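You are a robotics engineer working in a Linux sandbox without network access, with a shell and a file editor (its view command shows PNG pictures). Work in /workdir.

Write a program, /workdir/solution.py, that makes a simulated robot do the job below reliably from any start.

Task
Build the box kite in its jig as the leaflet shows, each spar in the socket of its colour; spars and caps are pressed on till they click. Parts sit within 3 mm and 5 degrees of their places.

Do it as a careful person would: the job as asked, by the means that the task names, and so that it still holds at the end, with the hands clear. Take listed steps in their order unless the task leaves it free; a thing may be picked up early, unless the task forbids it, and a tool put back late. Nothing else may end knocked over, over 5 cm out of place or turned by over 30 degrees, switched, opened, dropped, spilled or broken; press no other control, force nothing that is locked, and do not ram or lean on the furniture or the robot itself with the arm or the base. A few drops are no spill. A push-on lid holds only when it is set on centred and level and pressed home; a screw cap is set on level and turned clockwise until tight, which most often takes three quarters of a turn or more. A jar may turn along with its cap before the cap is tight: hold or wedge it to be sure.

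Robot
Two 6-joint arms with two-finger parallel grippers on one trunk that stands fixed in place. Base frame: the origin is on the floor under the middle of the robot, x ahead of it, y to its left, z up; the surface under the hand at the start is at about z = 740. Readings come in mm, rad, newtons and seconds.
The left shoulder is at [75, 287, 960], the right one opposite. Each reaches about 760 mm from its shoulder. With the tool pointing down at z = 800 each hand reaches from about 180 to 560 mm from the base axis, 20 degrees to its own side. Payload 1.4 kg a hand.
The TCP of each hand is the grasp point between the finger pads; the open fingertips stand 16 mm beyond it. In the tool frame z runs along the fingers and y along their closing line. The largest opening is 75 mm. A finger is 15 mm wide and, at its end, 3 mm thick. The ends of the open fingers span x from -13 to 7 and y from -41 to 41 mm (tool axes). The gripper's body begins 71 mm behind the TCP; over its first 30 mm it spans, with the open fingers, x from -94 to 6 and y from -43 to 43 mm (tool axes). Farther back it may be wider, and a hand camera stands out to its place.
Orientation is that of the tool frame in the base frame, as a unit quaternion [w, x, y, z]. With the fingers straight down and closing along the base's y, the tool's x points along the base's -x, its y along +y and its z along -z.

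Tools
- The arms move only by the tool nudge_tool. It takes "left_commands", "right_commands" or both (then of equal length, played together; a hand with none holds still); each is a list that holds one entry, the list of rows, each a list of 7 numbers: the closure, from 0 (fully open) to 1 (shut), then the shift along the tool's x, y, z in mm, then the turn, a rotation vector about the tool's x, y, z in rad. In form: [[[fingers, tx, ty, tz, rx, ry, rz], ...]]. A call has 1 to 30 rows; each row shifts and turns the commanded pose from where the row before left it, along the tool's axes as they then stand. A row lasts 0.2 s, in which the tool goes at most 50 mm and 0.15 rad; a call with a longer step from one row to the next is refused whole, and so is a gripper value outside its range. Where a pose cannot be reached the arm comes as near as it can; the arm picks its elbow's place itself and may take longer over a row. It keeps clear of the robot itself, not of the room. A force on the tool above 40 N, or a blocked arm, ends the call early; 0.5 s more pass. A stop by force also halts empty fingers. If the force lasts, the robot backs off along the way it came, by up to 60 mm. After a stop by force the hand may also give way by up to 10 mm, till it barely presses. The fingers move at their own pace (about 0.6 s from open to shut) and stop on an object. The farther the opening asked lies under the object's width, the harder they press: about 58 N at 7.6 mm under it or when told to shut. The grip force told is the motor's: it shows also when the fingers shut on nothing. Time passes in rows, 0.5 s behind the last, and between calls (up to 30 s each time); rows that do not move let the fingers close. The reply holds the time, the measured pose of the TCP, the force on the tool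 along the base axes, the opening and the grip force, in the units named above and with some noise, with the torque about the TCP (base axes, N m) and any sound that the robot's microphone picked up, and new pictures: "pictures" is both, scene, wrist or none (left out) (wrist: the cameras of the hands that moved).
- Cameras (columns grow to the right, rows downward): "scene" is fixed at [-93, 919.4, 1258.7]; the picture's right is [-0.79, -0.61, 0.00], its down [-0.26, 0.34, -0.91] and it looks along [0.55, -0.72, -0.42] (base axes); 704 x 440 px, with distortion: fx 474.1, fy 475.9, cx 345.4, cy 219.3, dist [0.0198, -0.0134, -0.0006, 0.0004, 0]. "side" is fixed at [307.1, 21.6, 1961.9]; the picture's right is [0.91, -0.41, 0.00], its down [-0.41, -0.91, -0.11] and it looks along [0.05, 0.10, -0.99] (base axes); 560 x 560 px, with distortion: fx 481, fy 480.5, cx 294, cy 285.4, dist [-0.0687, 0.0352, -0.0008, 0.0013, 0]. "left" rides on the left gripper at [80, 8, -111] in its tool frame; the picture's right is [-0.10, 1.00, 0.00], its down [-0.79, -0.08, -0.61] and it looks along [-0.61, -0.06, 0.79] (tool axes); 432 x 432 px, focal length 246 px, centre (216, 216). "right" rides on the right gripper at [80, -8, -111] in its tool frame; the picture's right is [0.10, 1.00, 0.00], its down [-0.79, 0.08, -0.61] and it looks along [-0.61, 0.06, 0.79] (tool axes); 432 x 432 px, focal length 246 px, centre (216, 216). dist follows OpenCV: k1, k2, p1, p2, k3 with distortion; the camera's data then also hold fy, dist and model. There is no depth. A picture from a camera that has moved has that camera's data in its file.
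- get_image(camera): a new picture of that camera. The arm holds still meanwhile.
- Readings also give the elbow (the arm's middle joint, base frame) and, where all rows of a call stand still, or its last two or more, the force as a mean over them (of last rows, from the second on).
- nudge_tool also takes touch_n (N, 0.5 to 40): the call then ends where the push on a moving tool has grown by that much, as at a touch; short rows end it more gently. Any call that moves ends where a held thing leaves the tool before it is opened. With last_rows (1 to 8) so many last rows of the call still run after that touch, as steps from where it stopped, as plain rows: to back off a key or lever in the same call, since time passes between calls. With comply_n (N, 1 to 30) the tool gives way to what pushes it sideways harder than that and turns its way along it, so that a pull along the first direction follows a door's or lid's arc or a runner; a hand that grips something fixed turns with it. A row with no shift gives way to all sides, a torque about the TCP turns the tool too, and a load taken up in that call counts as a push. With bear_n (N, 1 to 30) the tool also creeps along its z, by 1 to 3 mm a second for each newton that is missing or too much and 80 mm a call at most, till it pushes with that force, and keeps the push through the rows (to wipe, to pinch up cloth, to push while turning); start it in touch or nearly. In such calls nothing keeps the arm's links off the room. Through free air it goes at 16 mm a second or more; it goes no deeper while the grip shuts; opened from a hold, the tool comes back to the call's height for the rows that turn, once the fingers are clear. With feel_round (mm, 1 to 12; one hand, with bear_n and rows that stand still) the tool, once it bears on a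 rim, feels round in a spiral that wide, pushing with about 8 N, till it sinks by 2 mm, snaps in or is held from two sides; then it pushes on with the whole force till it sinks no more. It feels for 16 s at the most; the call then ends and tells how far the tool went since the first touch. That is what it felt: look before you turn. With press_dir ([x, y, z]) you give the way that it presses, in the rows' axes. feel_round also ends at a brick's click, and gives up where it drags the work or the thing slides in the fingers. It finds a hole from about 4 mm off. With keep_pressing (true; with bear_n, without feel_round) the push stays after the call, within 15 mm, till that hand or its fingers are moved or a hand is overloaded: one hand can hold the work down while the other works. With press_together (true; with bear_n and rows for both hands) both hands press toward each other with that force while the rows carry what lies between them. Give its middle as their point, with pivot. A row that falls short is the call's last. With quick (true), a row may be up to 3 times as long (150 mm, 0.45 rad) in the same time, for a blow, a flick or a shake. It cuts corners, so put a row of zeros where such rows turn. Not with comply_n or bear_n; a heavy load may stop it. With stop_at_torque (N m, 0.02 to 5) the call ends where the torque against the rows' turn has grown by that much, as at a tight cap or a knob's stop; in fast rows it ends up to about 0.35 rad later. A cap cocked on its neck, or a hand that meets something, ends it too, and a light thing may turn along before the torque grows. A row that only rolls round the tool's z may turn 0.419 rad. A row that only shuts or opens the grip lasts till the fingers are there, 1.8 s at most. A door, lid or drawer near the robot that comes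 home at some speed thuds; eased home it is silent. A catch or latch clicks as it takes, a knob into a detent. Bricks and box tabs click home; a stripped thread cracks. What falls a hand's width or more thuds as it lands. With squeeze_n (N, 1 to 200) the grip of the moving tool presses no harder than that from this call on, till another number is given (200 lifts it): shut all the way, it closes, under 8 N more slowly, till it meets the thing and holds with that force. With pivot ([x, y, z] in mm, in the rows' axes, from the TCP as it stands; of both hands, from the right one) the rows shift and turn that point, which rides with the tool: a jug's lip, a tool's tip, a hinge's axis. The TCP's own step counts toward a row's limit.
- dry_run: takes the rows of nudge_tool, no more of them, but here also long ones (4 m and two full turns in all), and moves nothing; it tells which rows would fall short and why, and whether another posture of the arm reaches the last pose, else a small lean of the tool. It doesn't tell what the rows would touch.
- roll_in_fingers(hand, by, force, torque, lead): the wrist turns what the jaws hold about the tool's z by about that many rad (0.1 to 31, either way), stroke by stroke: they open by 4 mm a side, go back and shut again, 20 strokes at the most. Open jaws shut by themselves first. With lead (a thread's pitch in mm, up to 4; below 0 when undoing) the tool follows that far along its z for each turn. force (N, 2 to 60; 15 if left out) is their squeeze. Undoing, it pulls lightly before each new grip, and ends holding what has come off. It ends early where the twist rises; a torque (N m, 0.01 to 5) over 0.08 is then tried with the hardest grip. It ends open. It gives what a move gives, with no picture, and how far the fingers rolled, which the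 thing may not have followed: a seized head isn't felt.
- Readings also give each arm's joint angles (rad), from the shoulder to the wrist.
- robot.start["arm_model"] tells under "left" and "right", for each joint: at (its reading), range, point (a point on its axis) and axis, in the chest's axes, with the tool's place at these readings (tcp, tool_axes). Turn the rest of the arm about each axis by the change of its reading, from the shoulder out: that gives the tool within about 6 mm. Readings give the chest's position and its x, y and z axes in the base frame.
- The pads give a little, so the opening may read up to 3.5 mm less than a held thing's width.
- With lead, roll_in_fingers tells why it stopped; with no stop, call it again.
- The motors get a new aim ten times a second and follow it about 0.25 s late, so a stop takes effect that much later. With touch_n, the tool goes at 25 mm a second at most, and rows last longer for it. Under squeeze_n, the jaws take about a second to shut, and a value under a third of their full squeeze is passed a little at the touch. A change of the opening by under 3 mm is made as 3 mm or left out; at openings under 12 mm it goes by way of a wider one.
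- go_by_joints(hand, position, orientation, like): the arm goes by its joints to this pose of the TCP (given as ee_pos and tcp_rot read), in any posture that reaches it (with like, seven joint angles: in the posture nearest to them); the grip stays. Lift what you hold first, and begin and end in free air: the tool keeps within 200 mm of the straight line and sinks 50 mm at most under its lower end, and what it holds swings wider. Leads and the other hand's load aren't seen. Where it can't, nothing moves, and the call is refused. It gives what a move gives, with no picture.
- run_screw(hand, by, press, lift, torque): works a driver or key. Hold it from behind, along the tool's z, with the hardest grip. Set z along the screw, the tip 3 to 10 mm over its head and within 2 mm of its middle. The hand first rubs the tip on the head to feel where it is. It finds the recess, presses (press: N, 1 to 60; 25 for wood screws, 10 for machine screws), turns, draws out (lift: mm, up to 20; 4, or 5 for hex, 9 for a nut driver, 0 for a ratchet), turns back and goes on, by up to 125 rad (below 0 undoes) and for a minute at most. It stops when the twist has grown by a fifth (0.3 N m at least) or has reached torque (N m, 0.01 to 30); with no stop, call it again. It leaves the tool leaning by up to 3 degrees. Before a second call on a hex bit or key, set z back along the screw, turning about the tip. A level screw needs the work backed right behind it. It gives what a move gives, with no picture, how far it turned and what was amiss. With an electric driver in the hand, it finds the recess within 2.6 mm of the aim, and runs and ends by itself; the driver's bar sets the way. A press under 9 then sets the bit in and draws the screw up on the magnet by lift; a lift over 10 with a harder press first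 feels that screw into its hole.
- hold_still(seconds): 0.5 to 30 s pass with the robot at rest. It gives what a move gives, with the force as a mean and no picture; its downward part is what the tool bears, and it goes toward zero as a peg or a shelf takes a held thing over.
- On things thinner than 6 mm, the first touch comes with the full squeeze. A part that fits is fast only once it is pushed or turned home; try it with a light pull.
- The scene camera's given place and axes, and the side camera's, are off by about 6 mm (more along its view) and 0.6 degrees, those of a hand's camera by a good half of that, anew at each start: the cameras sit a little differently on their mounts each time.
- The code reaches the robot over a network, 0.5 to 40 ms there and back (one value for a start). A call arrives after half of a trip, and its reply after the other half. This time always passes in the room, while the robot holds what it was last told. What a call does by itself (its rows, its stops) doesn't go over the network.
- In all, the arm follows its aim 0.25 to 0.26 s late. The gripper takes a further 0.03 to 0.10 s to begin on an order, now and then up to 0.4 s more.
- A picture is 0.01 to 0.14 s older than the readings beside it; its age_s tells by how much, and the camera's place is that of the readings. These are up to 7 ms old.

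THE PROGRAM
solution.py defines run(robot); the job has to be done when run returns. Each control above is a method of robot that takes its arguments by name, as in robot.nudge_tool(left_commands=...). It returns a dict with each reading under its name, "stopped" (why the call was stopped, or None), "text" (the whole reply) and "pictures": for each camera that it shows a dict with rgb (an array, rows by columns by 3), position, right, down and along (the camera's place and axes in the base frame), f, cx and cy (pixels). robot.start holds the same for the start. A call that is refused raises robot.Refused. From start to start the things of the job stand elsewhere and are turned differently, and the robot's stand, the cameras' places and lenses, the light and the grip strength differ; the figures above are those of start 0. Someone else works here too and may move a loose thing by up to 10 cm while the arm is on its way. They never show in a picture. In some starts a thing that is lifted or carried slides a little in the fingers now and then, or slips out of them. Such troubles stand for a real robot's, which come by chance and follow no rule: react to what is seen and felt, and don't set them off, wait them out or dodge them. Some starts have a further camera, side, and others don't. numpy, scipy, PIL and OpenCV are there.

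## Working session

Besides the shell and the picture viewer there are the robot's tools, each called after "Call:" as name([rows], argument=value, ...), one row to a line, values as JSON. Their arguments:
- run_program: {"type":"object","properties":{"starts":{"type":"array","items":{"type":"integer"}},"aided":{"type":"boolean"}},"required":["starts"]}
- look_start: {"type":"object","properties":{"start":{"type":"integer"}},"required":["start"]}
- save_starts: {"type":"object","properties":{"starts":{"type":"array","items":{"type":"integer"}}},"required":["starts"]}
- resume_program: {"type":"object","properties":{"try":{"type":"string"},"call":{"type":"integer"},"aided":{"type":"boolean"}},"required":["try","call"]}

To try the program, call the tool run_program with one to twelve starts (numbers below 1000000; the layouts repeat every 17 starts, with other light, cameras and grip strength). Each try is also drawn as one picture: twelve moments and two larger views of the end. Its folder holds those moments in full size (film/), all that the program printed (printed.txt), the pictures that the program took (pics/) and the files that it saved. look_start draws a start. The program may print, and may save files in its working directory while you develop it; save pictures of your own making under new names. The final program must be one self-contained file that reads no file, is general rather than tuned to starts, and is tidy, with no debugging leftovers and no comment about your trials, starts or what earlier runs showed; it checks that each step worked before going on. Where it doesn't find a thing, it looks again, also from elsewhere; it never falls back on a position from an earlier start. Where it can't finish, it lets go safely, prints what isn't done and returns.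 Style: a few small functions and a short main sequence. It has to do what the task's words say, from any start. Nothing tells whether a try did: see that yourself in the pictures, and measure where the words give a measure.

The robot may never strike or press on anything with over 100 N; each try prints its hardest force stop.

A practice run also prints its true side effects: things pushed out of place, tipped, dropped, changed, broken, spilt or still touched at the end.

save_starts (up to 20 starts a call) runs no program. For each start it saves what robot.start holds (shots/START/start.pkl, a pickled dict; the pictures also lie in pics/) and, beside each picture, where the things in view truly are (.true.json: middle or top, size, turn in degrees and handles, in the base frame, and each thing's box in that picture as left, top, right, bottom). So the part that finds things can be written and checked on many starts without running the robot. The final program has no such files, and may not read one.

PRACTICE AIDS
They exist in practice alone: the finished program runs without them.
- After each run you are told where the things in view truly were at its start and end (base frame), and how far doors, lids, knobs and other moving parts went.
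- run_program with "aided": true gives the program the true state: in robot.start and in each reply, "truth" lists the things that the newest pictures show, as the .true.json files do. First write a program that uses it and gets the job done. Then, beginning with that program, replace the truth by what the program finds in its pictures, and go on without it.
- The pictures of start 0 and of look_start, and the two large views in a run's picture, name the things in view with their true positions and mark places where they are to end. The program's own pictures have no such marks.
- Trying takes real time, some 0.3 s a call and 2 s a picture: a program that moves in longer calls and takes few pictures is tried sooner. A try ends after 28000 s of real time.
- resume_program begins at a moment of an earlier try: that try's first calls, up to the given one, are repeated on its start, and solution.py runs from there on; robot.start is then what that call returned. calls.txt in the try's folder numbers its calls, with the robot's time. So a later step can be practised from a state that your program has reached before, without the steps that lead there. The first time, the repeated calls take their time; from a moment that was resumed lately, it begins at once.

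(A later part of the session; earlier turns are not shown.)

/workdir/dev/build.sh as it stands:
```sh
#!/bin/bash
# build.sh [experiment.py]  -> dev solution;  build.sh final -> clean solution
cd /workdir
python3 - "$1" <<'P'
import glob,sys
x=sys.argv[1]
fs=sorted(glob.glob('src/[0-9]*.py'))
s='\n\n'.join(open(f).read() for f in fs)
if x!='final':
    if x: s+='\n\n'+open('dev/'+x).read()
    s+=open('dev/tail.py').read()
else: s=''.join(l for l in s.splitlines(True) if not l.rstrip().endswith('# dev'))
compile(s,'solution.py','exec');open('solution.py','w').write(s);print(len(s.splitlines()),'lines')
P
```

Call:
resume_program(try="031_start7", call=127, aided=true)

```text
start 7: the program ran to its end; ended at 736 s after 142 calls; force stops 0; side effects: none; picture: runs/032_start7/film.png
truly, at the start (base frame, mm): spacer tube middle [476.0, -40.0, 778.0], turned -91.0 degrees; spacer tube middle [475.0, -84.0, 778.0], turned -91.0 degrees; spacer tube middle [475.0, -128.0, 778.0], turned -91.0 degrees; spacer tube middle [474.0, -172.0, 778.0], turned -91.0 degrees; red sail cell middle [417.0, 293.0, 777.0], turned -74.0 degrees; yellow sail cell middle [640.0, 375.0, 777.0], turned -33.0 degrees; head cross middle [406.0, 495.0, 748.0], turned -94.0 degrees; red long spar middle [578.0, -120.0, 876.0], turned -82.0 degrees; end cap middle [340.0, 41.0, 749.0], turned 108.0 degrees; yellow long spar middle [591.0, -207.0, 876.0], turned -82.0 degrees; end cap middle [732.0, -13.0, 748.0], turned -148.0 degrees; green long spar middle [572.0, -76.0, 876.0], turned -82.0 degrees; end cap middle [391.0, 80.0, 749.0], turned 104.0 degrees; blue long spar middle [585.0, -164.0, 876.0], turned -82.0 degrees; end cap middle [351.0, -247.0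, 749.0], turned -73.0 degrees; red rung middle [426.0, -448.0, 782.0], turned -90.0 degrees
truly, at the end (base frame, mm): spacer tube middle [476.0, -40.0, 778.0], turned -91.0 degrees; spacer tube middle [475.0, -84.0, 778.0], turned -91.0 degrees; spacer tube middle [475.0, -128.0, 778.0], turned -91.0 degrees; spacer tube middle [474.0, -172.0, 778.0], turned -91.0 degrees; red sail cell middle [417.0, 293.0, 777.0], turned -74.0 degrees; yellow sail cell middle [639.0, 376.0, 778.0], turned -33.0 degrees; head cross middle [406.0, 495.0, 748.0], turned -94.0 degrees; red long spar middle [579.0, -120.0, 876.0], turned -82.0 degrees; end cap middle [340.0, 41.0, 749.0], turned 108.0 degrees; yellow long spar middle [592.0, -207.0, 876.0], turned -82.0 degrees; end cap middle [718.0, 270.0, 748.0], turned -89.0 degrees; green long spar middle [573.0, -77.0, 876.0], turned -82.0 degrees; end cap middle [362.0, 107.0, 748.0], turned -152.0 degrees; blue long spar middle [585.0, 181.0, 881.0], turned -61.0 degrees; end cap middle [351.0, -247.0, 749.0], turned -73.0 degrees; red rung middle [426.0, -448.0, 782.0], turned -90.0 degrees
 unseated ['red spar', 'green spar', 'yellow spar', 'red cell', 'yellow cell', 'cross', 'tube', 'tube', 'tube', 'tube', 'cap', 'cap', 'cap', 'cap']
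```

```bash
cd /workdir; cut -c1-220 runs/032_start7/log.txt | grep -v 'not done' | head -50; dev/build.sh ""
```

```text
  find cap 1 [(0.76, [723, 270, 748])]
blue spar right -4.8 [ 584. -166.  876.] [ 65.   65.  -17.5] [ -9.  -2. 153.] 70.0
  relook 3 [-1.6 -0.6  1.7] [-0.1  0.4  1.9] 0.76 651 [-2.  -0.7  2. ] 0.82 211
1.8   at [ 1.8  0.2 -0.5 -0.2  0.3 -0.1] gap 5.1 [ 2.6 -0.3 -0.7  0.   0.3  0.1] -0 2 -1 1 -2 lifted 5.1
  sight 3 grip [-0.1  0.5  0.2 -0.4  0.3 -0.1] 0.81 334 kite [ 0.2  0.3  0.7 -0.2 -0.  -0.1] 0.84 996 rel [-0.7  0.5 20.3  0.1  0.2  0.7] true ([584.0, 180.0, 918.0], 0, -54.0)
1.6 0.3   in [ 1.3  1.9 -1. ]
  push 4 False [ 1.2  1.8 14.6] [-0.3, 0.0, 8.9] 5.1
  sight 3 grip [ 0.1 -0.5 -1.1 -0.1  1.5  0.2] 0.77 360 kite [ 0.7  0.7  0.3 -0.1  0.1 -0.1] 0.75 1116 rel [-4.9 -1.8 21.4  0.1  1.1  0.1] true ([584.0, 179.0, 919.0], 1, -56.0)
1.8 0.8   in [ 1.6  1.6 -3.3]
  push 4 False [ 0.2 -0.2 -0.9] [-2.4, -1.3, 5.4] 4.7
  down [0.8 0.4 0.9]
  [226] heard: snap
  push 9 True [-0.1 -1.2 -5.3] [-0.8, 0.1, 8.6] 4.7
  confirm 2 [1.1 0.7 0.2] 0.89 328 ([585.0, 181.0, 881.0], 0, -61.0)
MARK spar 0 call 235 wall 183 cpu 16
relocate cap left 0.57 [389.  79. 750.]
  relook 3 [-0.3 -0.7 -0.6] [-1.7 -3.  -1.4] 0.96 96 [-0.6 -0.5 -0.6] 0.91 36
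1.5   at [-1.4 -0.3 -0.4 -0.2 -0.1 -0.1] gap 14.8 [-2.4  0.3 -2.8 -0.4 -0.4 -0.1] 0 3 3 2 1 lifted 14.8
  better 47 2.49 1.41 [364.8 104.3   0.    0.    0.   26.5] [-10.3   0.  751.6   0.  100.    0. ]
  inspect 3 0.86 [359.6 106.  747.6] [88. 29.] ([362.0, 107.0, 748.0], 87, -152.0)
MARK end call 269 wall 242 cpu 25
1717 lines
```

Call:
run_program(starts=[21,24,30,27,32,31,26,20,23,33,18,19], aided=true)

```text
start 21: the program ran to its end; ended at 3042 s after 1118 calls; force stops 0; side effects: none; picture: runs/033_start21/film.png
truly, at the start (base frame, mm): spacer tube middle [398.0, -130.0, 778.0], turned -93.0 degrees; spacer tube middle [396.0, -174.0, 778.0], turned -93.0 degrees; spacer tube middle [394.0, -218.0, 778.0], turned -93.0 degrees; spacer tube middle [392.0, -262.0, 778.0], turned -93.0 degrees; red sail cell middle [344.0, 283.0, 777.0], turned -85.0 degrees; yellow sail cell middle [557.0, 235.0, 777.0], turned -173.0 degrees; head cross middle [431.0, 486.0, 748.0], turned 101.0 degrees; red long spar middle [549.0, -140.0, 876.0], turned -107.0 degrees; end cap middle [274.0, -180.0, 749.0], turned 147.0 degrees; yellow long spar middle [522.0, -224.0, 876.0], turned -107.0 degrees; end cap middle [658.0, -205.0, 749.0], turned 77.0 degrees; green long spar middle [562.0, -98.0, 876.0], turned -107.0 degrees; end cap middle [337.0, 12.0, 748.0], turned 158.0 degrees; blue long spar middle [535.0, -182.0, 876.0], turned -107.0 degrees; end cap middle [761.0, -49.0, 749.0], turned 115.0 degrees; green rung middle [376.0, -456.0, 782.0], turned -90.0 degrees
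truly, at the end (base frame, mm): spacer tube middle [535.0, 129.0, 875.0], turned -143.0 degrees; spacer tube middle [536.0, 0.0, 875.0], turned -8.0 degrees; spacer tube middle [406.0, 129.0, 875.0], turned -125.0 degrees; spacer tube middle [406.0, 0.0, 875.0], turned -78.0 degrees; red sail cell middle [470.0, 64.0, 807.0], turned 0.0 degrees; yellow sail cell middle [471.0, 64.0, 942.0], turned 180.0 degrees; head cross middle [471.0, 64.0, 988.0], turned 0.0 degrees; red long spar middle [406.0, 129.0, 881.0], turned -89.0 degrees; end cap middle [406.0, 129.0, 1008.0], turned -160.0 degrees; yellow long spar middle [406.0, -1.0, 881.0], turned -107.0 degrees; end cap middle [536.0, -1.0, 1008.0], turned -171.0 degrees; green long spar middle [536.0, -1.0, 881.0], turned -100.0 degrees; end cap middle [536.0, 129.0, 1008.0], turned 116.0 degrees; blue long spar middle [536.0, 129.0, 881.0], turned -73.0 degrees; end cap middle [703.0, -291.0, 748.0], turned -149.0 degrees; parts board middle [364.0, -190.0, 752.0], turned -93.0 degrees
EXC       ~~~~^^^^^^^^^^^^^^^^^
  File "solution.py", line 1591, in build_in
    assert not DEV.get('stuck'), 'no plan'; DEV['stuck'] = True  # dev
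           ^^^^^^^^^^^^^^^^^^^^
AssertionError: no plan

trouble: the cap lies otherwise than it seemed
trouble: the cap lies otherwise than it seemed
trouble: the cap lies otherwise than it seemed
trouble: the cap is not seen in its place
trouble: no cap is within reach
 unseated ['cap']

start 24: the program ran to its end; ended at 2951 s after 1083 calls; force stops 0; side effects: none; picture: runs/033_start24/film.png
truly, at the start (base frame, mm): spacer tube middle [476.0, -40.0, 778.0], turned -91.0 degrees; spacer tube middle [475.0, -84.0, 778.0], turned -91.0 degrees; spacer tube middle [475.0, -128.0, 778.0], turned -91.0 degrees; spacer tube middle [474.0, -172.0, 778.0], turned -91.0 degrees; red sail cell middle [417.0, 293.0, 777.0], turned -74.0 degrees; yellow sail cell middle [640.0, 375.0, 777.0], turned -33.0 degrees; head cross middle [406.0, 495.0, 748.0], turned -94.0 degrees; red long spar middle [578.0, -120.0, 876.0], turned -82.0 degrees; end cap middle [340.0, 41.0, 749.0], turned 108.0 degrees; yellow long spar middle [591.0, -207.0, 876.0], turned -82.0 degrees; end cap middle [732.0, -13.0, 748.0], turned -148.0 degrees; green long spar middle [572.0, -76.0, 876.0], turned -82.0 degrees; end cap middle [391.0, 80.0, 749.0], turned 104.0 degrees; blue long spar middle [585.0, -164.0, 876.0], turned -82.0 degrees; end cap middle [351.0, -247.0, 749.0], turned -73.0 degrees; red rung middle [426.0, -448.0, 782.0], turned -90.0 degrees
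truly, at the end (base frame, mm): spacer tube middle [585.0, 179.0, 875.0], turned -146.0 degrees; spacer tube middle [585.0, 50.0, 875.0], turned -41.0 degrees; spacer tube middle [456.0, 180.0, 875.0], turned -172.0 degrees; spacer tube middle [455.0, 50.0, 875.0], turned -79.0 degrees; red sail cell middle [521.0, 115.0, 807.0], turned 0.0 degrees; yellow sail cell middle [520.0, 115.0, 942.0], turned 0.0 degrees; head cross middle [520.0, 115.0, 988.0], turned 180.0 degrees; red long spar middle [456.0, 180.0, 881.0], turned -54.0 degrees; end cap middle [586.0, 50.0, 1008.0], turned -80.0 degrees; yellow long spar middle [456.0, 50.0, 881.0], turned -104.0 degrees; end cap middle [586.0, 180.0, 1008.0], turned -165.0 degrees; green long spar middle [586.0, 50.0, 881.0], turned -123.0 degrees; end cap middle [456.0, 50.0, 1008.0], turned -134.0 degrees; blue long spar middle [586.0, 180.0, 881.0], turned -71.0 degrees; end cap middle [456.0, 180.0, 1008.0], turned -167.0 degrees; red rung middle [426.0, -448.0, 782.0], turned -90.0 degrees
trouble: the yellow cell is not seen in its place
 unseated []

start 30: the program ran to its end; ended at 3237 s after 1176 calls; force stops 1, the hardest at 40 N; side effects: none; picture: runs/033_start30/film.png
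truly, at the start (base frame, mm): spacer tube middle [394.0, -117.0, 778.0], turned -88.0 degrees; spacer tube middle [395.0, -161.0, 778.0], turned -88.0 degrees; spacer tube middle [397.0, -205.0, 778.0], turned -88.0 degrees; spacer tube middle [398.0, -249.0, 778.0], turned -88.0 degrees; red sail cell middle [360.0, 259.0, 777.0], turned -80.0 degrees; yellow sail cell middle [581.0, 262.0, 777.0], turned 104.0 degrees; head cross middle [438.0, 458.0, 748.0], turned -19.0 degrees; red long spar middle [518.0, -127.0, 876.0], turned -91.0 degrees; end cap middle [324.0, -41.0, 749.0], turned 97.0 degrees; yellow long spar middle [516.0, -215.0, 876.0], turned -91.0 degrees; end cap middle [718.0, -133.0, 748.0], turned 170.0 degrees; green long spar middle [519.0, -83.0, 876.0], turned -91.0 degrees; end cap middle [600.0, -61.0, 749.0], turned -128.0 degrees; blue long spar middle [517.0, -171.0, 876.0], turned -91.0 degrees; end cap middle [289.0, -275.0, 748.0], turned -6.0 degrees; green rung middle [376.0, -456.0, 782.0], turned -90.0 degrees
truly, at the end (base frame, mm): spacer tube middle [535.0, 130.0, 875.0], turned -125.0 degrees; spacer tube middle [535.0, 1.0, 875.0], turned 12.0 degrees; spacer tube middle [406.0, 130.0, 875.0], turned -127.0 degrees; spacer tube middle [405.0, 1.0, 875.0], turned -48.0 degrees; red sail cell middle [471.0, 65.0, 807.0], turned 0.0 degrees; yellow sail cell middle [471.0, 65.0, 942.0], turned 90.0 degrees; head cross middle [471.0, 65.0, 988.0], turned -90.0 degrees; red long spar middle [405.0, 130.0, 881.0], turned -52.0 degrees; end cap middle [405.0, 130.0, 1008.0], turned -161.0 degrees; yellow long spar middle [406.0, 0.0, 881.0], turned -79.0 degrees; end cap middle [406.0, 0.0, 1008.0], turned -146.0 degrees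; green long spar middle [536.0, 1.0, 881.0], turned -48.0 degrees; end cap middle [536.0, 1.0, 1008.0], turned -111.0 degrees; blue long spar middle [535.0, 131.0, 881.0], turned -84.0 degrees; end cap middle [535.0, 131.0, 1008.0], turned 73.0 degrees; red rung middle [376.0, -498.0, 782.0], turned -90.0 degrees
trouble: the cap lies otherwise than it seemed
trouble: the red cell is not seen in its place
trouble: the cap lies otherwise than it seemed
trouble: the right arm was stopped
trouble: the tube is not seen in its place
trouble: the cap lies otherwise than it seemed
trouble: the right arm was stopped
 unseated []

start 27: the program ran to its end; ended at 2522 s after 914 calls; force stops 0; side effects: none; picture: runs/033_start27/film.png
truly, at the start (base frame, mm): spacer tube middle [489.0, -136.0, 778.0], turned -95.0 degrees; spacer tube middle [485.0, -180.0, 778.0], turned -95.0 degrees; spacer tube middle [481.0, -224.0, 778.0], turned -95.0 degrees; spacer tube middle [477.0, -268.0, 778.0], turned -95.0 degrees; red sail cell middle [435.0, 268.0, 777.0], turned -68.0 degrees; yellow sail cell middle [649.0, 253.0, 777.0], turned 108.0 degrees; head cross middle [457.0, 465.0, 748.0], turned -97.0 degrees; red long spar middle [646.0, -110.0, 876.0], turned -72.0 degrees; end cap middle [404.0, -169.0, 756.0], turned 175.0 degrees; yellow long spar middle [673.0, -194.0, 876.0], turned -72.0 degrees; end cap middle [379.0, 1.0, 749.0], turned 89.0 degrees; green long spar middle [632.0, -68.0, 876.0], turned -72.0 degrees; end cap middle [722.0, -280.0, 749.0], turned 115.0 degrees; blue long spar middle [660.0, -152.0, 876.0], turned -72.0 degrees; end cap middle [348.0, -191.0, 749.0], turned -105.0 degrees; parts board middle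 [455.0, -199.0, 752.0], turned -95.0 degrees
truly, at the end (base frame, mm): spacer tube middle [585.0, 131.0, 875.0], turned -152.0 degrees; spacer tube middle [584.0, 1.0, 875.0], turned -12.0 degrees; spacer tube middle [455.0, 131.0, 875.0], turned -33.0 degrees; spacer tube middle [455.0, 1.0, 875.0], turned -33.0 degrees; red sail cell middle [519.0, 65.0, 807.0], turned 0.0 degrees; yellow sail cell middle [519.0, 66.0, 942.0], turned 90.0 degrees; head cross middle [519.0, 65.0, 988.0], turned 180.0 degrees; red long spar middle [454.0, 131.0, 881.0], turned -39.0 degrees; end cap middle [584.0, 1.0, 1008.0], turned -156.0 degrees; yellow long spar middle [454.0, 1.0, 881.0], turned -39.0 degrees; end cap middle [454.0, 1.0, 1008.0], turned -171.0 degrees; green long spar middle [584.0, 1.0, 881.0], turned -40.0 degrees; end cap middle [584.0, 131.0, 1008.0], turned 165.0 degrees; blue long spar middle [584.0, 131.0, 881.0], turned -37.0 degrees; end cap middle [454.0, 131.0, 1008.0], turned -179.0 degrees; red rung middle [426.0, -498.0, 782.0], turned -90.0 degrees
trouble: the cap lies otherwise than it seemed
trouble: the cap lies otherwise than it seemed
 unseated []

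start 32: the program ran to its end; ended at 2686 s after 968 calls; force stops 0; side effects: none; picture: runs/033_start32/film.png
truly, at the start (base frame, mm): spacer tube middle [421.0, -114.0, 778.0], turned -86.0 degrees; spacer tube middle [424.0, -158.0, 778.0], turned -86.0 degrees; spacer tube middle [427.0, -202.0, 778.0], turned -86.0 degrees; spacer tube middle [430.0, -246.0, 778.0], turned -86.0 degrees; red sail cell middle [386.0, 284.0, 777.0], turned -84.0 degrees; yellow sail cell middle [636.0, 52.0, 777.0], turned 87.0 degrees; head cross middle [602.0, 278.0, 748.0], turned 27.0 degrees; red long spar middle [543.0, -135.0, 876.0], turned -71.0 degrees; end cap middle [285.0, -40.0, 748.0], turned 137.0 degrees; yellow long spar middle [571.0, -219.0, 876.0], turned -71.0 degrees; end cap middle [357.0, -8.0, 749.0], turned 112.0 degrees; green long spar middle [529.0, -94.0, 876.0], turned -71.0 degrees; end cap middle [329.0, 86.0, 749.0], turned 99.0 degrees; blue long spar middle [557.0, -177.0, 876.0], turned -71.0 degrees; end cap middle [301.0, -196.0, 748.0], turned -128.0 degrees; red rung middle [376.0, -498.0, 782.0], turned -90.0 degrees
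truly, at the end (base frame, mm): spacer tube middle [535.0, 130.0, 875.0], turned -169.0 degrees; spacer tube middle [535.0, 0.0, 875.0], turned 9.0 degrees; spacer tube middle [406.0, 129.0, 875.0], turned -120.0 degrees; spacer tube middle [406.0, 0.0, 875.0], turned -10.0 degrees; red sail cell middle [470.0, 64.0, 807.0], turned 0.0 degrees; yellow sail cell middle [471.0, 64.0, 942.0], turned 90.0 degrees; head cross middle [470.0, 64.0, 988.0], turned 0.0 degrees; red long spar middle [405.0, 129.0, 881.0], turned -25.0 degrees; end cap middle [535.0, 130.0, 1008.0], turned 121.0 degrees; yellow long spar middle [406.0, -1.0, 881.0], turned -80.0 degrees; end cap middle [536.0, 0.0, 1008.0], turned -120.0 degrees; green long spar middle [536.0, 0.0, 881.0], turned -53.0 degrees; end cap middle [406.0, -1.0, 1008.0], turned 128.0 degrees; blue long spar middle [535.0, 130.0, 881.0], turned -49.0 degrees; end cap middle [405.0, 129.0, 1008.0], turned -173.0 degrees; red rung middle [376.0, -498.0, 782.0], turned -90.0 degrees
 unseated []

start 31: the program ran to its end; ended at 2979 s after 1122 calls; force stops 0; side effects: none; picture: runs/033_start31/film.png
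truly, at the start (base frame, mm): spacer tube middle [469.0, -39.0, 778.0], turned -89.0 degrees; spacer tube middle [469.0, -83.0, 778.0], turned -89.0 degrees; spacer tube middle [470.0, -127.0, 778.0], turned -89.0 degrees; spacer tube middle [470.0, -171.0, 778.0], turned -89.0 degrees; red sail cell middle [420.0, 318.0, 777.0], turned 29.0 degrees; yellow sail cell middle [615.0, 320.0, 777.0], turned -99.0 degrees; head cross middle [482.0, 521.0, 748.0], turned -93.0 degrees; red long spar middle [660.0, -98.0, 876.0], turned -94.0 degrees; end cap middle [683.0, 187.0, 749.0], turned -54.0 degrees; yellow long spar middle [653.0, -186.0, 876.0], turned -94.0 degrees; end cap middle [574.0, -26.0, 748.0], turned -87.0 degrees; green long spar middle [663.0, -54.0, 876.0], turned -94.0 degrees; end cap middle [458.0, -243.0, 749.0], turned -28.0 degrees; blue long spar middle [656.0, -142.0, 876.0], turned -94.0 degrees; end cap middle [342.0, -131.0, 748.0], turned -169.0 degrees; red rung middle [426.0, -448.0, 782.0], turned -90.0 degrees
truly, at the end (base frame, mm): spacer tube middle [586.0, 50.0, 875.0], turned -18.0 degrees; spacer tube middle [456.0, 180.0, 875.0], turned -149.0 degrees; spacer tube middle [455.0, 51.0, 875.0], turned 50.0 degrees; spacer tube middle [586.0, 180.0, 875.0], turned -152.0 degrees; red sail cell middle [520.0, 115.0, 807.0], turned 90.0 degrees; yellow sail cell middle [521.0, 115.0, 942.0], turned 180.0 degrees; head cross middle [521.0, 115.0, 988.0], turned 180.0 degrees; red long spar middle [456.0, 180.0, 881.0], turned -94.0 degrees; end cap middle [586.0, 180.0, 1008.0], turned 113.0 degrees; yellow long spar middle [456.0, 50.0, 881.0], turned -126.0 degrees; end cap middle [456.0, 50.0, 1008.0], turned -93.0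 degrees; green long spar middle [586.0, 50.0, 881.0], turned -99.0 degrees; end cap middle [456.0, 180.0, 1008.0], turned 174.0 degrees; blue long spar middle [586.0, 180.0, 881.0], turned -67.0 degrees; end cap middle [586.0, 50.0, 1008.0], turned -148.0 degrees; red rung middle [426.0, -448.0, 782.0], turned -90.0 degrees
trouble: the yellow cell is not seen in its place
trouble: the cap lies otherwise than it seemed
 unseated []

start 26: the program ran to its end; ended at 2636 s after 958 calls; force stops 0; side effects: none; picture: runs/033_start26/film.png
truly, at the start (base frame, mm): spacer tube middle [352.0, -128.0, 778.0], turned -95.0 degrees; spacer tube middle [348.0, -172.0, 778.0], turned -95.0 degrees; spacer tube middle [344.0, -215.0, 778.0], turned -95.0 degrees; spacer tube middle [340.0, -259.0, 778.0], turned -95.0 degrees; red sail cell middle [318.0, 265.0, 777.0], turned -90.0 degrees; yellow sail cell middle [528.0, 235.0, 777.0], turned 99.0 degrees; head cross middle [499.0, 410.0, 748.0], turned -92.0 degrees; red long spar middle [496.0, -233.0, 876.0], turned -97.0 degrees; end cap middle [577.0, -112.0, 749.0], turned 157.0 degrees; yellow long spar middle [486.0, -320.0, 876.0], turned -97.0 degrees; end cap middle [592.0, -368.0, 749.0], turned -154.0 degrees; green long spar middle [502.0, -189.0, 876.0], turned -97.0 degrees; end cap middle [406.0, -265.0, 748.0], turned -25.0 degrees; blue long spar middle [491.0, -276.0, 876.0], turned -97.0 degrees; end cap middle [318.0, -343.0, 748.0], turned -161.0 degrees; green rung middle [326.0, -506.0, 782.0], turned -90.0 degrees
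truly, at the end (base frame, mm): spacer tube middle [356.0, -49.0, 875.0], turned -95.0 degrees; spacer tube middle [356.0, 80.0, 875.0], turned -152.0 degrees; spacer tube middle [485.0, -49.0, 875.0], turned -124.0 degrees; spacer tube middle [485.0, 80.0, 875.0], turned -105.0 degrees; red sail cell middle [420.0, 16.0, 807.0], turned 0.0 degrees; yellow sail cell middle [420.0, 16.0, 942.0], turned 90.0 degrees; head cross middle [420.0, 15.0, 988.0], turned 180.0 degrees; red long spar middle [355.0, 81.0, 881.0], turned -76.0 degrees; end cap middle [485.0, 80.0, 1008.0], turned 132.0 degrees; yellow long spar middle [355.0, -49.0, 881.0], turned -99.0 degrees; end cap middle [355.0, -49.0, 1008.0], turned 178.0 degrees; green long spar middle [485.0, -50.0, 881.0], turned -80.0 degrees; end cap middle [355.0, 81.0, 1008.0], turned -174.0 degrees; blue long spar middle [485.0, 80.0, 881.0], turned -59.0 degrees; end cap middle [485.0, -50.0, 1008.0], turned -161.0 degrees; green rung middle [326.0, -506.0, 782.0], turned -90.0 degrees
trouble: the cap lies otherwise than it seemed
trouble: the tube is not seen in its place
trouble: the cap lies otherwise than it seemed
trouble: the cap lies otherwise than it seemed
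trouble: the cap lies otherwise than it seemed
 unseated []

start 20: the program did not end by itself; ended at 867 s after 308 calls; force stops 0; side effects: none; picture: runs/033_start20/film.png
truly, at the start (base frame, mm): spacer tube middle [477.0, -102.0, 778.0], turned -103.0 degrees; spacer tube middle [467.0, -144.0, 778.0], turned -103.0 degrees; spacer tube middle [457.0, -187.0, 778.0], turned -103.0 degrees; spacer tube middle [447.0, -230.0, 778.0], turned -103.0 degrees; red sail cell middle [328.0, 279.0, 777.0], turned -94.0 degrees; yellow sail cell middle [511.0, 267.0, 777.0], turned 178.0 degrees; head cross middle [407.0, 457.0, 748.0], turned -174.0 degrees; red long spar middle [608.0, -109.0, 876.0], turned -64.0 degrees; end cap middle [304.0, 131.0, 748.0], turned 52.0 degrees; yellow long spar middle [647.0, -187.0, 876.0], turned -64.0 degrees; end cap middle [301.0, -290.0, 749.0], turned -61.0 degrees; green long spar middle [588.0, -69.0, 876.0], turned -64.0 degrees; end cap middle [218.0, -191.0, 749.0], turned 129.0 degrees; blue long spar middle [627.0, -148.0, 876.0], turned -64.0 degrees; end cap middle [328.0, -250.0, 749.0], turned -81.0 degrees; green rung middle [326.0, -456.0, 782.0], turned -90.0 degrees
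truly, at the end (base frame, mm): spacer tube middle [477.0, -102.0, 778.0], turned -103.0 degrees; spacer tube middle [467.0, -144.0, 778.0], turned -103.0 degrees; spacer tube middle [457.0, -187.0, 778.0], turned -103.0 degrees; spacer tube middle [447.0, -230.0, 778.0], turned -103.0 degrees; red sail cell middle [328.0, 279.0, 777.0], turned -94.0 degrees; yellow sail cell middle [511.0, 267.0, 777.0], turned 178.0 degrees; head cross middle [407.0, 457.0, 748.0], turned -174.0 degrees; red long spar middle [355.0, 130.0, 881.0], turned -63.0 degrees; end cap middle [304.0, 131.0, 748.0], turned 52.0 degrees; yellow long spar middle [356.0, 0.0, 881.0], turned -70.0 degrees; end cap middle [301.0, -290.0, 749.0], turned -61.0 degrees; green long spar middle [486.0, 1.0, 881.0], turned -94.0 degrees; end cap middle [218.0, -191.0, 749.0], turned 129.0 degrees; blue long spar middle [485.0, 131.0, 881.0], turned -38.0 degrees; end cap middle [328.0, -250.0, 749.0], turned -81.0 degrees; foot cross middle [420.0, 65.0, 759.0], turned -90.0 degrees

start 23: the program ran to its end; ended at 2746 s after 1002 calls; force stops 0; side effects: none; picture: runs/033_start23/film.png
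truly, at the start (base frame, mm): spacer tube middle [468.0, -54.0, 778.0], turned -90.0 degrees; spacer tube middle [468.0, -98.0, 778.0], turned -90.0 degrees; spacer tube middle [468.0, -142.0, 778.0], turned -90.0 degrees; spacer tube middle [468.0, -186.0, 778.0], turned -90.0 degrees; red sail cell middle [453.0, 324.0, 777.0], turned 90.0 degrees; yellow sail cell middle [635.0, 387.0, 777.0], turned 73.0 degrees; head cross middle [440.0, 505.0, 748.0], turned 96.0 degrees; red long spar middle [644.0, -129.0, 876.0], turned -105.0 degrees; end cap middle [683.0, 168.0, 749.0], turned 26.0 degrees; yellow long spar middle [621.0, -214.0, 876.0], turned -105.0 degrees; end cap middle [531.0, -145.0, 748.0], turned 109.0 degrees; green long spar middle [655.0, -86.0, 876.0], turned -105.0 degrees; end cap middle [522.0, -235.0, 749.0], turned -95.0 degrees; blue long spar middle [632.0, -171.0, 876.0], turned -105.0 degrees; end cap middle [333.0, 24.0, 749.0], turned -87.0 degrees; parts board middle [440.0, -120.0, 752.0], turned -90.0 degrees
truly, at the end (base frame, mm): spacer tube middle [455.0, 51.0, 875.0], turned -120.0 degrees; spacer tube middle [456.0, 180.0, 875.0], turned 169.0 degrees; spacer tube middle [586.0, 180.0, 875.0], turned -133.0 degrees; spacer tube middle [585.0, 51.0, 875.0], turned -9.0 degrees; red sail cell middle [520.0, 116.0, 807.0], turned 90.0 degrees; yellow sail cell middle [520.0, 116.0, 942.0], turned 90.0 degrees; head cross middle [520.0, 115.0, 988.0], turned 0.0 degrees; red long spar middle [456.0, 181.0, 881.0], turned -78.0 degrees; end cap middle [586.0, 180.0, 1008.0], turned 125.0 degrees; yellow long spar middle [455.0, 51.0, 881.0], turned -106.0 degrees; end cap middle [455.0, 51.0, 1008.0], turned -141.0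 degrees; green long spar middle [585.0, 50.0, 881.0], turned -105.0 degrees; end cap middle [456.0, 181.0, 1008.0], turned 180.0 degrees; blue long spar middle [586.0, 180.0, 881.0], turned -72.0 degrees; end cap middle [585.0, 50.0, 1008.0], turned -146.0 degrees; red rung middle [426.0, -448.0, 782.0], turned -90.0 degrees
trouble: the yellow cell is not seen in its place
trouble: the cap lies otherwise than it seemed
trouble: the cap lies otherwise than it seemed
trouble: the right arm does not reach that far
 unseated []

start 33: the program ran to its end; ended at 2667 s after 969 calls; force stops 0; side effects: none; picture: runs/033_start33/film.png
truly, at the start (base frame, mm): spacer tube middle [414.0, -149.0, 778.0], turned -87.0 degrees; spacer tube middle [416.0, -193.0, 778.0], turned -87.0 degrees; spacer tube middle [418.0, -237.0, 778.0], turned -87.0 degrees; spacer tube middle [420.0, -281.0, 778.0], turned -87.0 degrees; red sail cell middle [316.0, 356.0, 777.0], turned 96.0 degrees; yellow sail cell middle [510.0, 259.0, 777.0], turned -88.0 degrees; head cross middle [500.0, 462.0, 748.0], turned 109.0 degrees; red long spar middle [609.0, -136.0, 876.0], turned -121.0 degrees; end cap middle [309.0, 176.0, 749.0], turned 56.0 degrees; yellow long spar middle [563.0, -212.0, 876.0], turned -121.0 degrees; end cap middle [307.0, -34.0, 749.0], turned 143.0 degrees; green long spar middle [632.0, -99.0, 876.0], turned -121.0 degrees; end cap middle [240.0, 26.0, 748.0], turned -124.0 degrees; blue long spar middle [586.0, -174.0, 876.0], turned -121.0 degrees; end cap middle [297.0, -82.0, 748.0], turned -105.0 degrees; green rung middle [326.0, -456.0, 782.0], turned -90.0 degrees
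truly, at the end (base frame, mm): spacer tube middle [485.0, 130.0, 875.0], turned -169.0 degrees; spacer tube middle [485.0, 1.0, 875.0], turned 34.0 degrees; spacer tube middle [355.0, 130.0, 875.0], turned -174.0 degrees; spacer tube middle [356.0, 1.0, 875.0], turned -26.0 degrees; red sail cell middle [420.0, 66.0, 807.0], turned -180.0 degrees; yellow sail cell middle [420.0, 66.0, 942.0], turned -90.0 degrees; head cross middle [420.0, 66.0, 988.0], turned 0.0 degrees; red long spar middle [355.0, 131.0, 881.0], turned -113.0 degrees; end cap middle [485.0, 131.0, 1008.0], turned 122.0 degrees; yellow long spar middle [355.0, 1.0, 881.0], turned -90.0 degrees; end cap middle [355.0, 131.0, 1008.0], turned -158.0 degrees; green long spar middle [485.0, 1.0, 881.0], turned -82.0 degrees; end cap middle [485.0, 1.0, 1008.0], turned -157.0 degrees; blue long spar middle [485.0, 131.0, 881.0], turned -63.0 degrees; end cap middle [355.0, 1.0, 1008.0], turned -94.0 degrees; red rung middle [326.0, -498.0, 782.0], turned -90.0 degrees
trouble: the cap lies otherwise than it seemed
 unseated []

start 18: the program ran to its end; ended at 968 s after 329 calls; force stops 0; side effects: bk foot tipped; cr rung4 tipped; bk foot was pushed out of place; cr rung4 was pushed out of place; bk red is still touched; picture: runs/033_start18/film.png
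truly, at the start (base frame, mm): spacer tube middle [475.0, -41.0, 778.0], turned -89.0 degrees; spacer tube middle [476.0, -85.0, 778.0], turned -89.0 degrees; spacer tube middle [477.0, -129.0, 778.0], turned -89.0 degrees; spacer tube middle [478.0, -173.0, 778.0], turned -89.0 degrees; red sail cell middle [410.0, 446.0, 777.0], turned 174.0 degrees; yellow sail cell middle [630.0, 297.0, 777.0], turned 69.0 degrees; head cross middle [631.0, 514.0, 748.0], turned 41.0 degrees; red long spar middle [683.0, -81.0, 876.0], turned -89.0 degrees; end cap middle [539.0, -261.0, 749.0], turned -68.0 degrees; yellow long spar middle [685.0, -169.0, 876.0], turned -89.0 degrees; end cap middle [348.0, 142.0, 749.0], turned 126.0 degrees; green long spar middle [682.0, -37.0, 876.0], turned -89.0 degrees; end cap middle [342.0, -174.0, 748.0], turned 121.0 degrees; blue long spar middle [684.0, -125.0, 876.0], turned -89.0 degrees; end cap middle [397.0, 217.0, 749.0], turned 11.0 degrees; parts board middle [449.0, -107.0, 752.0], turned -89.0 degrees
truly, at the end (base frame, mm): spacer tube middle [475.0, -41.0, 778.0], turned -89.0 degrees; spacer tube middle [476.0, -85.0, 778.0], turned -89.0 degrees; spacer tube middle [477.0, -129.0, 778.0], turned -89.0 degrees; spacer tube middle [478.0, -173.0, 778.0], turned -89.0 degrees; red sail cell middle [410.0, 446.0, 777.0], turned 174.0 degrees; yellow sail cell middle [630.0, 297.0, 777.0], turned 69.0 degrees; head cross middle [631.0, 514.0, 748.0], turned 41.0 degrees; red long spar middle [454.0, 180.0, 934.0], turned -62.0 degrees; end cap middle [539.0, -261.0, 749.0], turned -68.0 degrees; yellow long spar middle [683.0, -168.0, 876.0], turned -89.0 degrees; end cap middle [348.0, 142.0, 749.0], turned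 126.0 degrees; green long spar middle [610.0, -212.0, 743.0], turned 35.0 degrees; end cap middle [342.0, -174.0, 748.0], turned 121.0 degrees; blue long spar middle [374.0, -244.0, 746.0], turned 7.0 degrees; end cap middle [397.0, 217.0, 749.0], turned 11.0 degrees; parts board middle [449.0, -107.0, 752.0], turned -89.0 degrees
EXC t
    DEV['troubles'] = DEV.get('troubles', 0) + 1; assert DEV['troubles'] < 9, 'troubles'  # dev
                                                         ^^^^^^^^^^^^^^^^^^^
AssertionError: troubles

trouble: the right arm was stopped
trouble: the green spar does not go on
trouble: there is no place to lay the green spar
trouble: the red spar does not go on
trouble: there is no place to lay the red spar
trouble: there is no place to lay the red spar
trouble: there is no place to lay the red spar
trouble: there is no place to lay the red spar
trouble: there is no place to lay the red spar
 unseated ['red spar', 'blue spar', 'green spar', 'yellow spar', 'red cell', 'yellow cell', 'cross', 'tube', 'tube', 'tube', 'tube', 'cap', 'cap', 'cap', 'cap']

start 19: the program ran to its end; ended at 2674 s after 965 calls; force stops 0; side effects: none; picture: runs/033_start19/film.png
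truly, at the start (base frame, mm): spacer tube middle [368.0, -104.0, 778.0], turned -90.0 degrees; spacer tube middle [368.0, -148.0, 778.0], turned -90.0 degrees; spacer tube middle [368.0, -192.0, 778.0], turned -90.0 degrees; spacer tube middle [368.0, -236.0, 778.0], turned -90.0 degrees; red sail cell middle [395.0, 265.0, 777.0], turned 9.0 degrees; yellow sail cell middle [585.0, 274.0, 777.0], turned -93.0 degrees; head cross middle [465.0, 463.0, 748.0], turned 69.0 degrees; red long spar middle [598.0, -83.0, 876.0], turned -113.0 degrees; end cap middle [243.0, -112.0, 749.0], turned 57.0 degrees; yellow long spar middle [564.0, -164.0, 876.0], turned -113.0 degrees; end cap middle [273.0, 206.0, 748.0], turned 146.0 degrees; green long spar middle [615.0, -42.0, 876.0], turned -113.0 degrees; end cap middle [226.0, 25.0, 749.0], turned 97.0 degrees; blue long spar middle [581.0, -123.0, 876.0], turned -113.0 degrees; end cap middle [469.0, -116.0, 748.0], turned 127.0 degrees; green rung middle [326.0, -456.0, 782.0], turned -90.0 degrees
truly, at the end (base frame, mm): spacer tube middle [485.0, 129.0, 875.0], turned -138.0 degrees; spacer tube middle [486.0, 0.0, 875.0], turned 32.0 degrees; spacer tube middle [355.0, 129.0, 875.0], turned -111.0 degrees; spacer tube middle [356.0, -1.0, 875.0], turned -9.0 degrees; red sail cell middle [421.0, 65.0, 807.0], turned 90.0 degrees; yellow sail cell middle [421.0, 64.0, 942.0], turned -90.0 degrees; head cross middle [420.0, 64.0, 988.0], turned 0.0 degrees; red long spar middle [356.0, 129.0, 881.0], turned -120.0 degrees; end cap middle [356.0, 129.0, 1008.0], turned -175.0 degrees; yellow long spar middle [356.0, -1.0, 881.0], turned -141.0 degrees; end cap middle [486.0, 129.0, 1008.0], turned 132.0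 degrees; green long spar middle [486.0, -1.0, 881.0], turned -129.0 degrees; end cap middle [356.0, -1.0, 1008.0], turned -60.0 degrees; blue long spar middle [486.0, 129.0, 881.0], turned -91.0 degrees; end cap middle [486.0, -1.0, 1008.0], turned -103.0 degrees; red rung middle [326.0, -498.0, 782.0], turned -90.0 degrees
trouble: the cap is not seen in its place
trouble: the cap lies otherwise than it seemed
 unseated []
```

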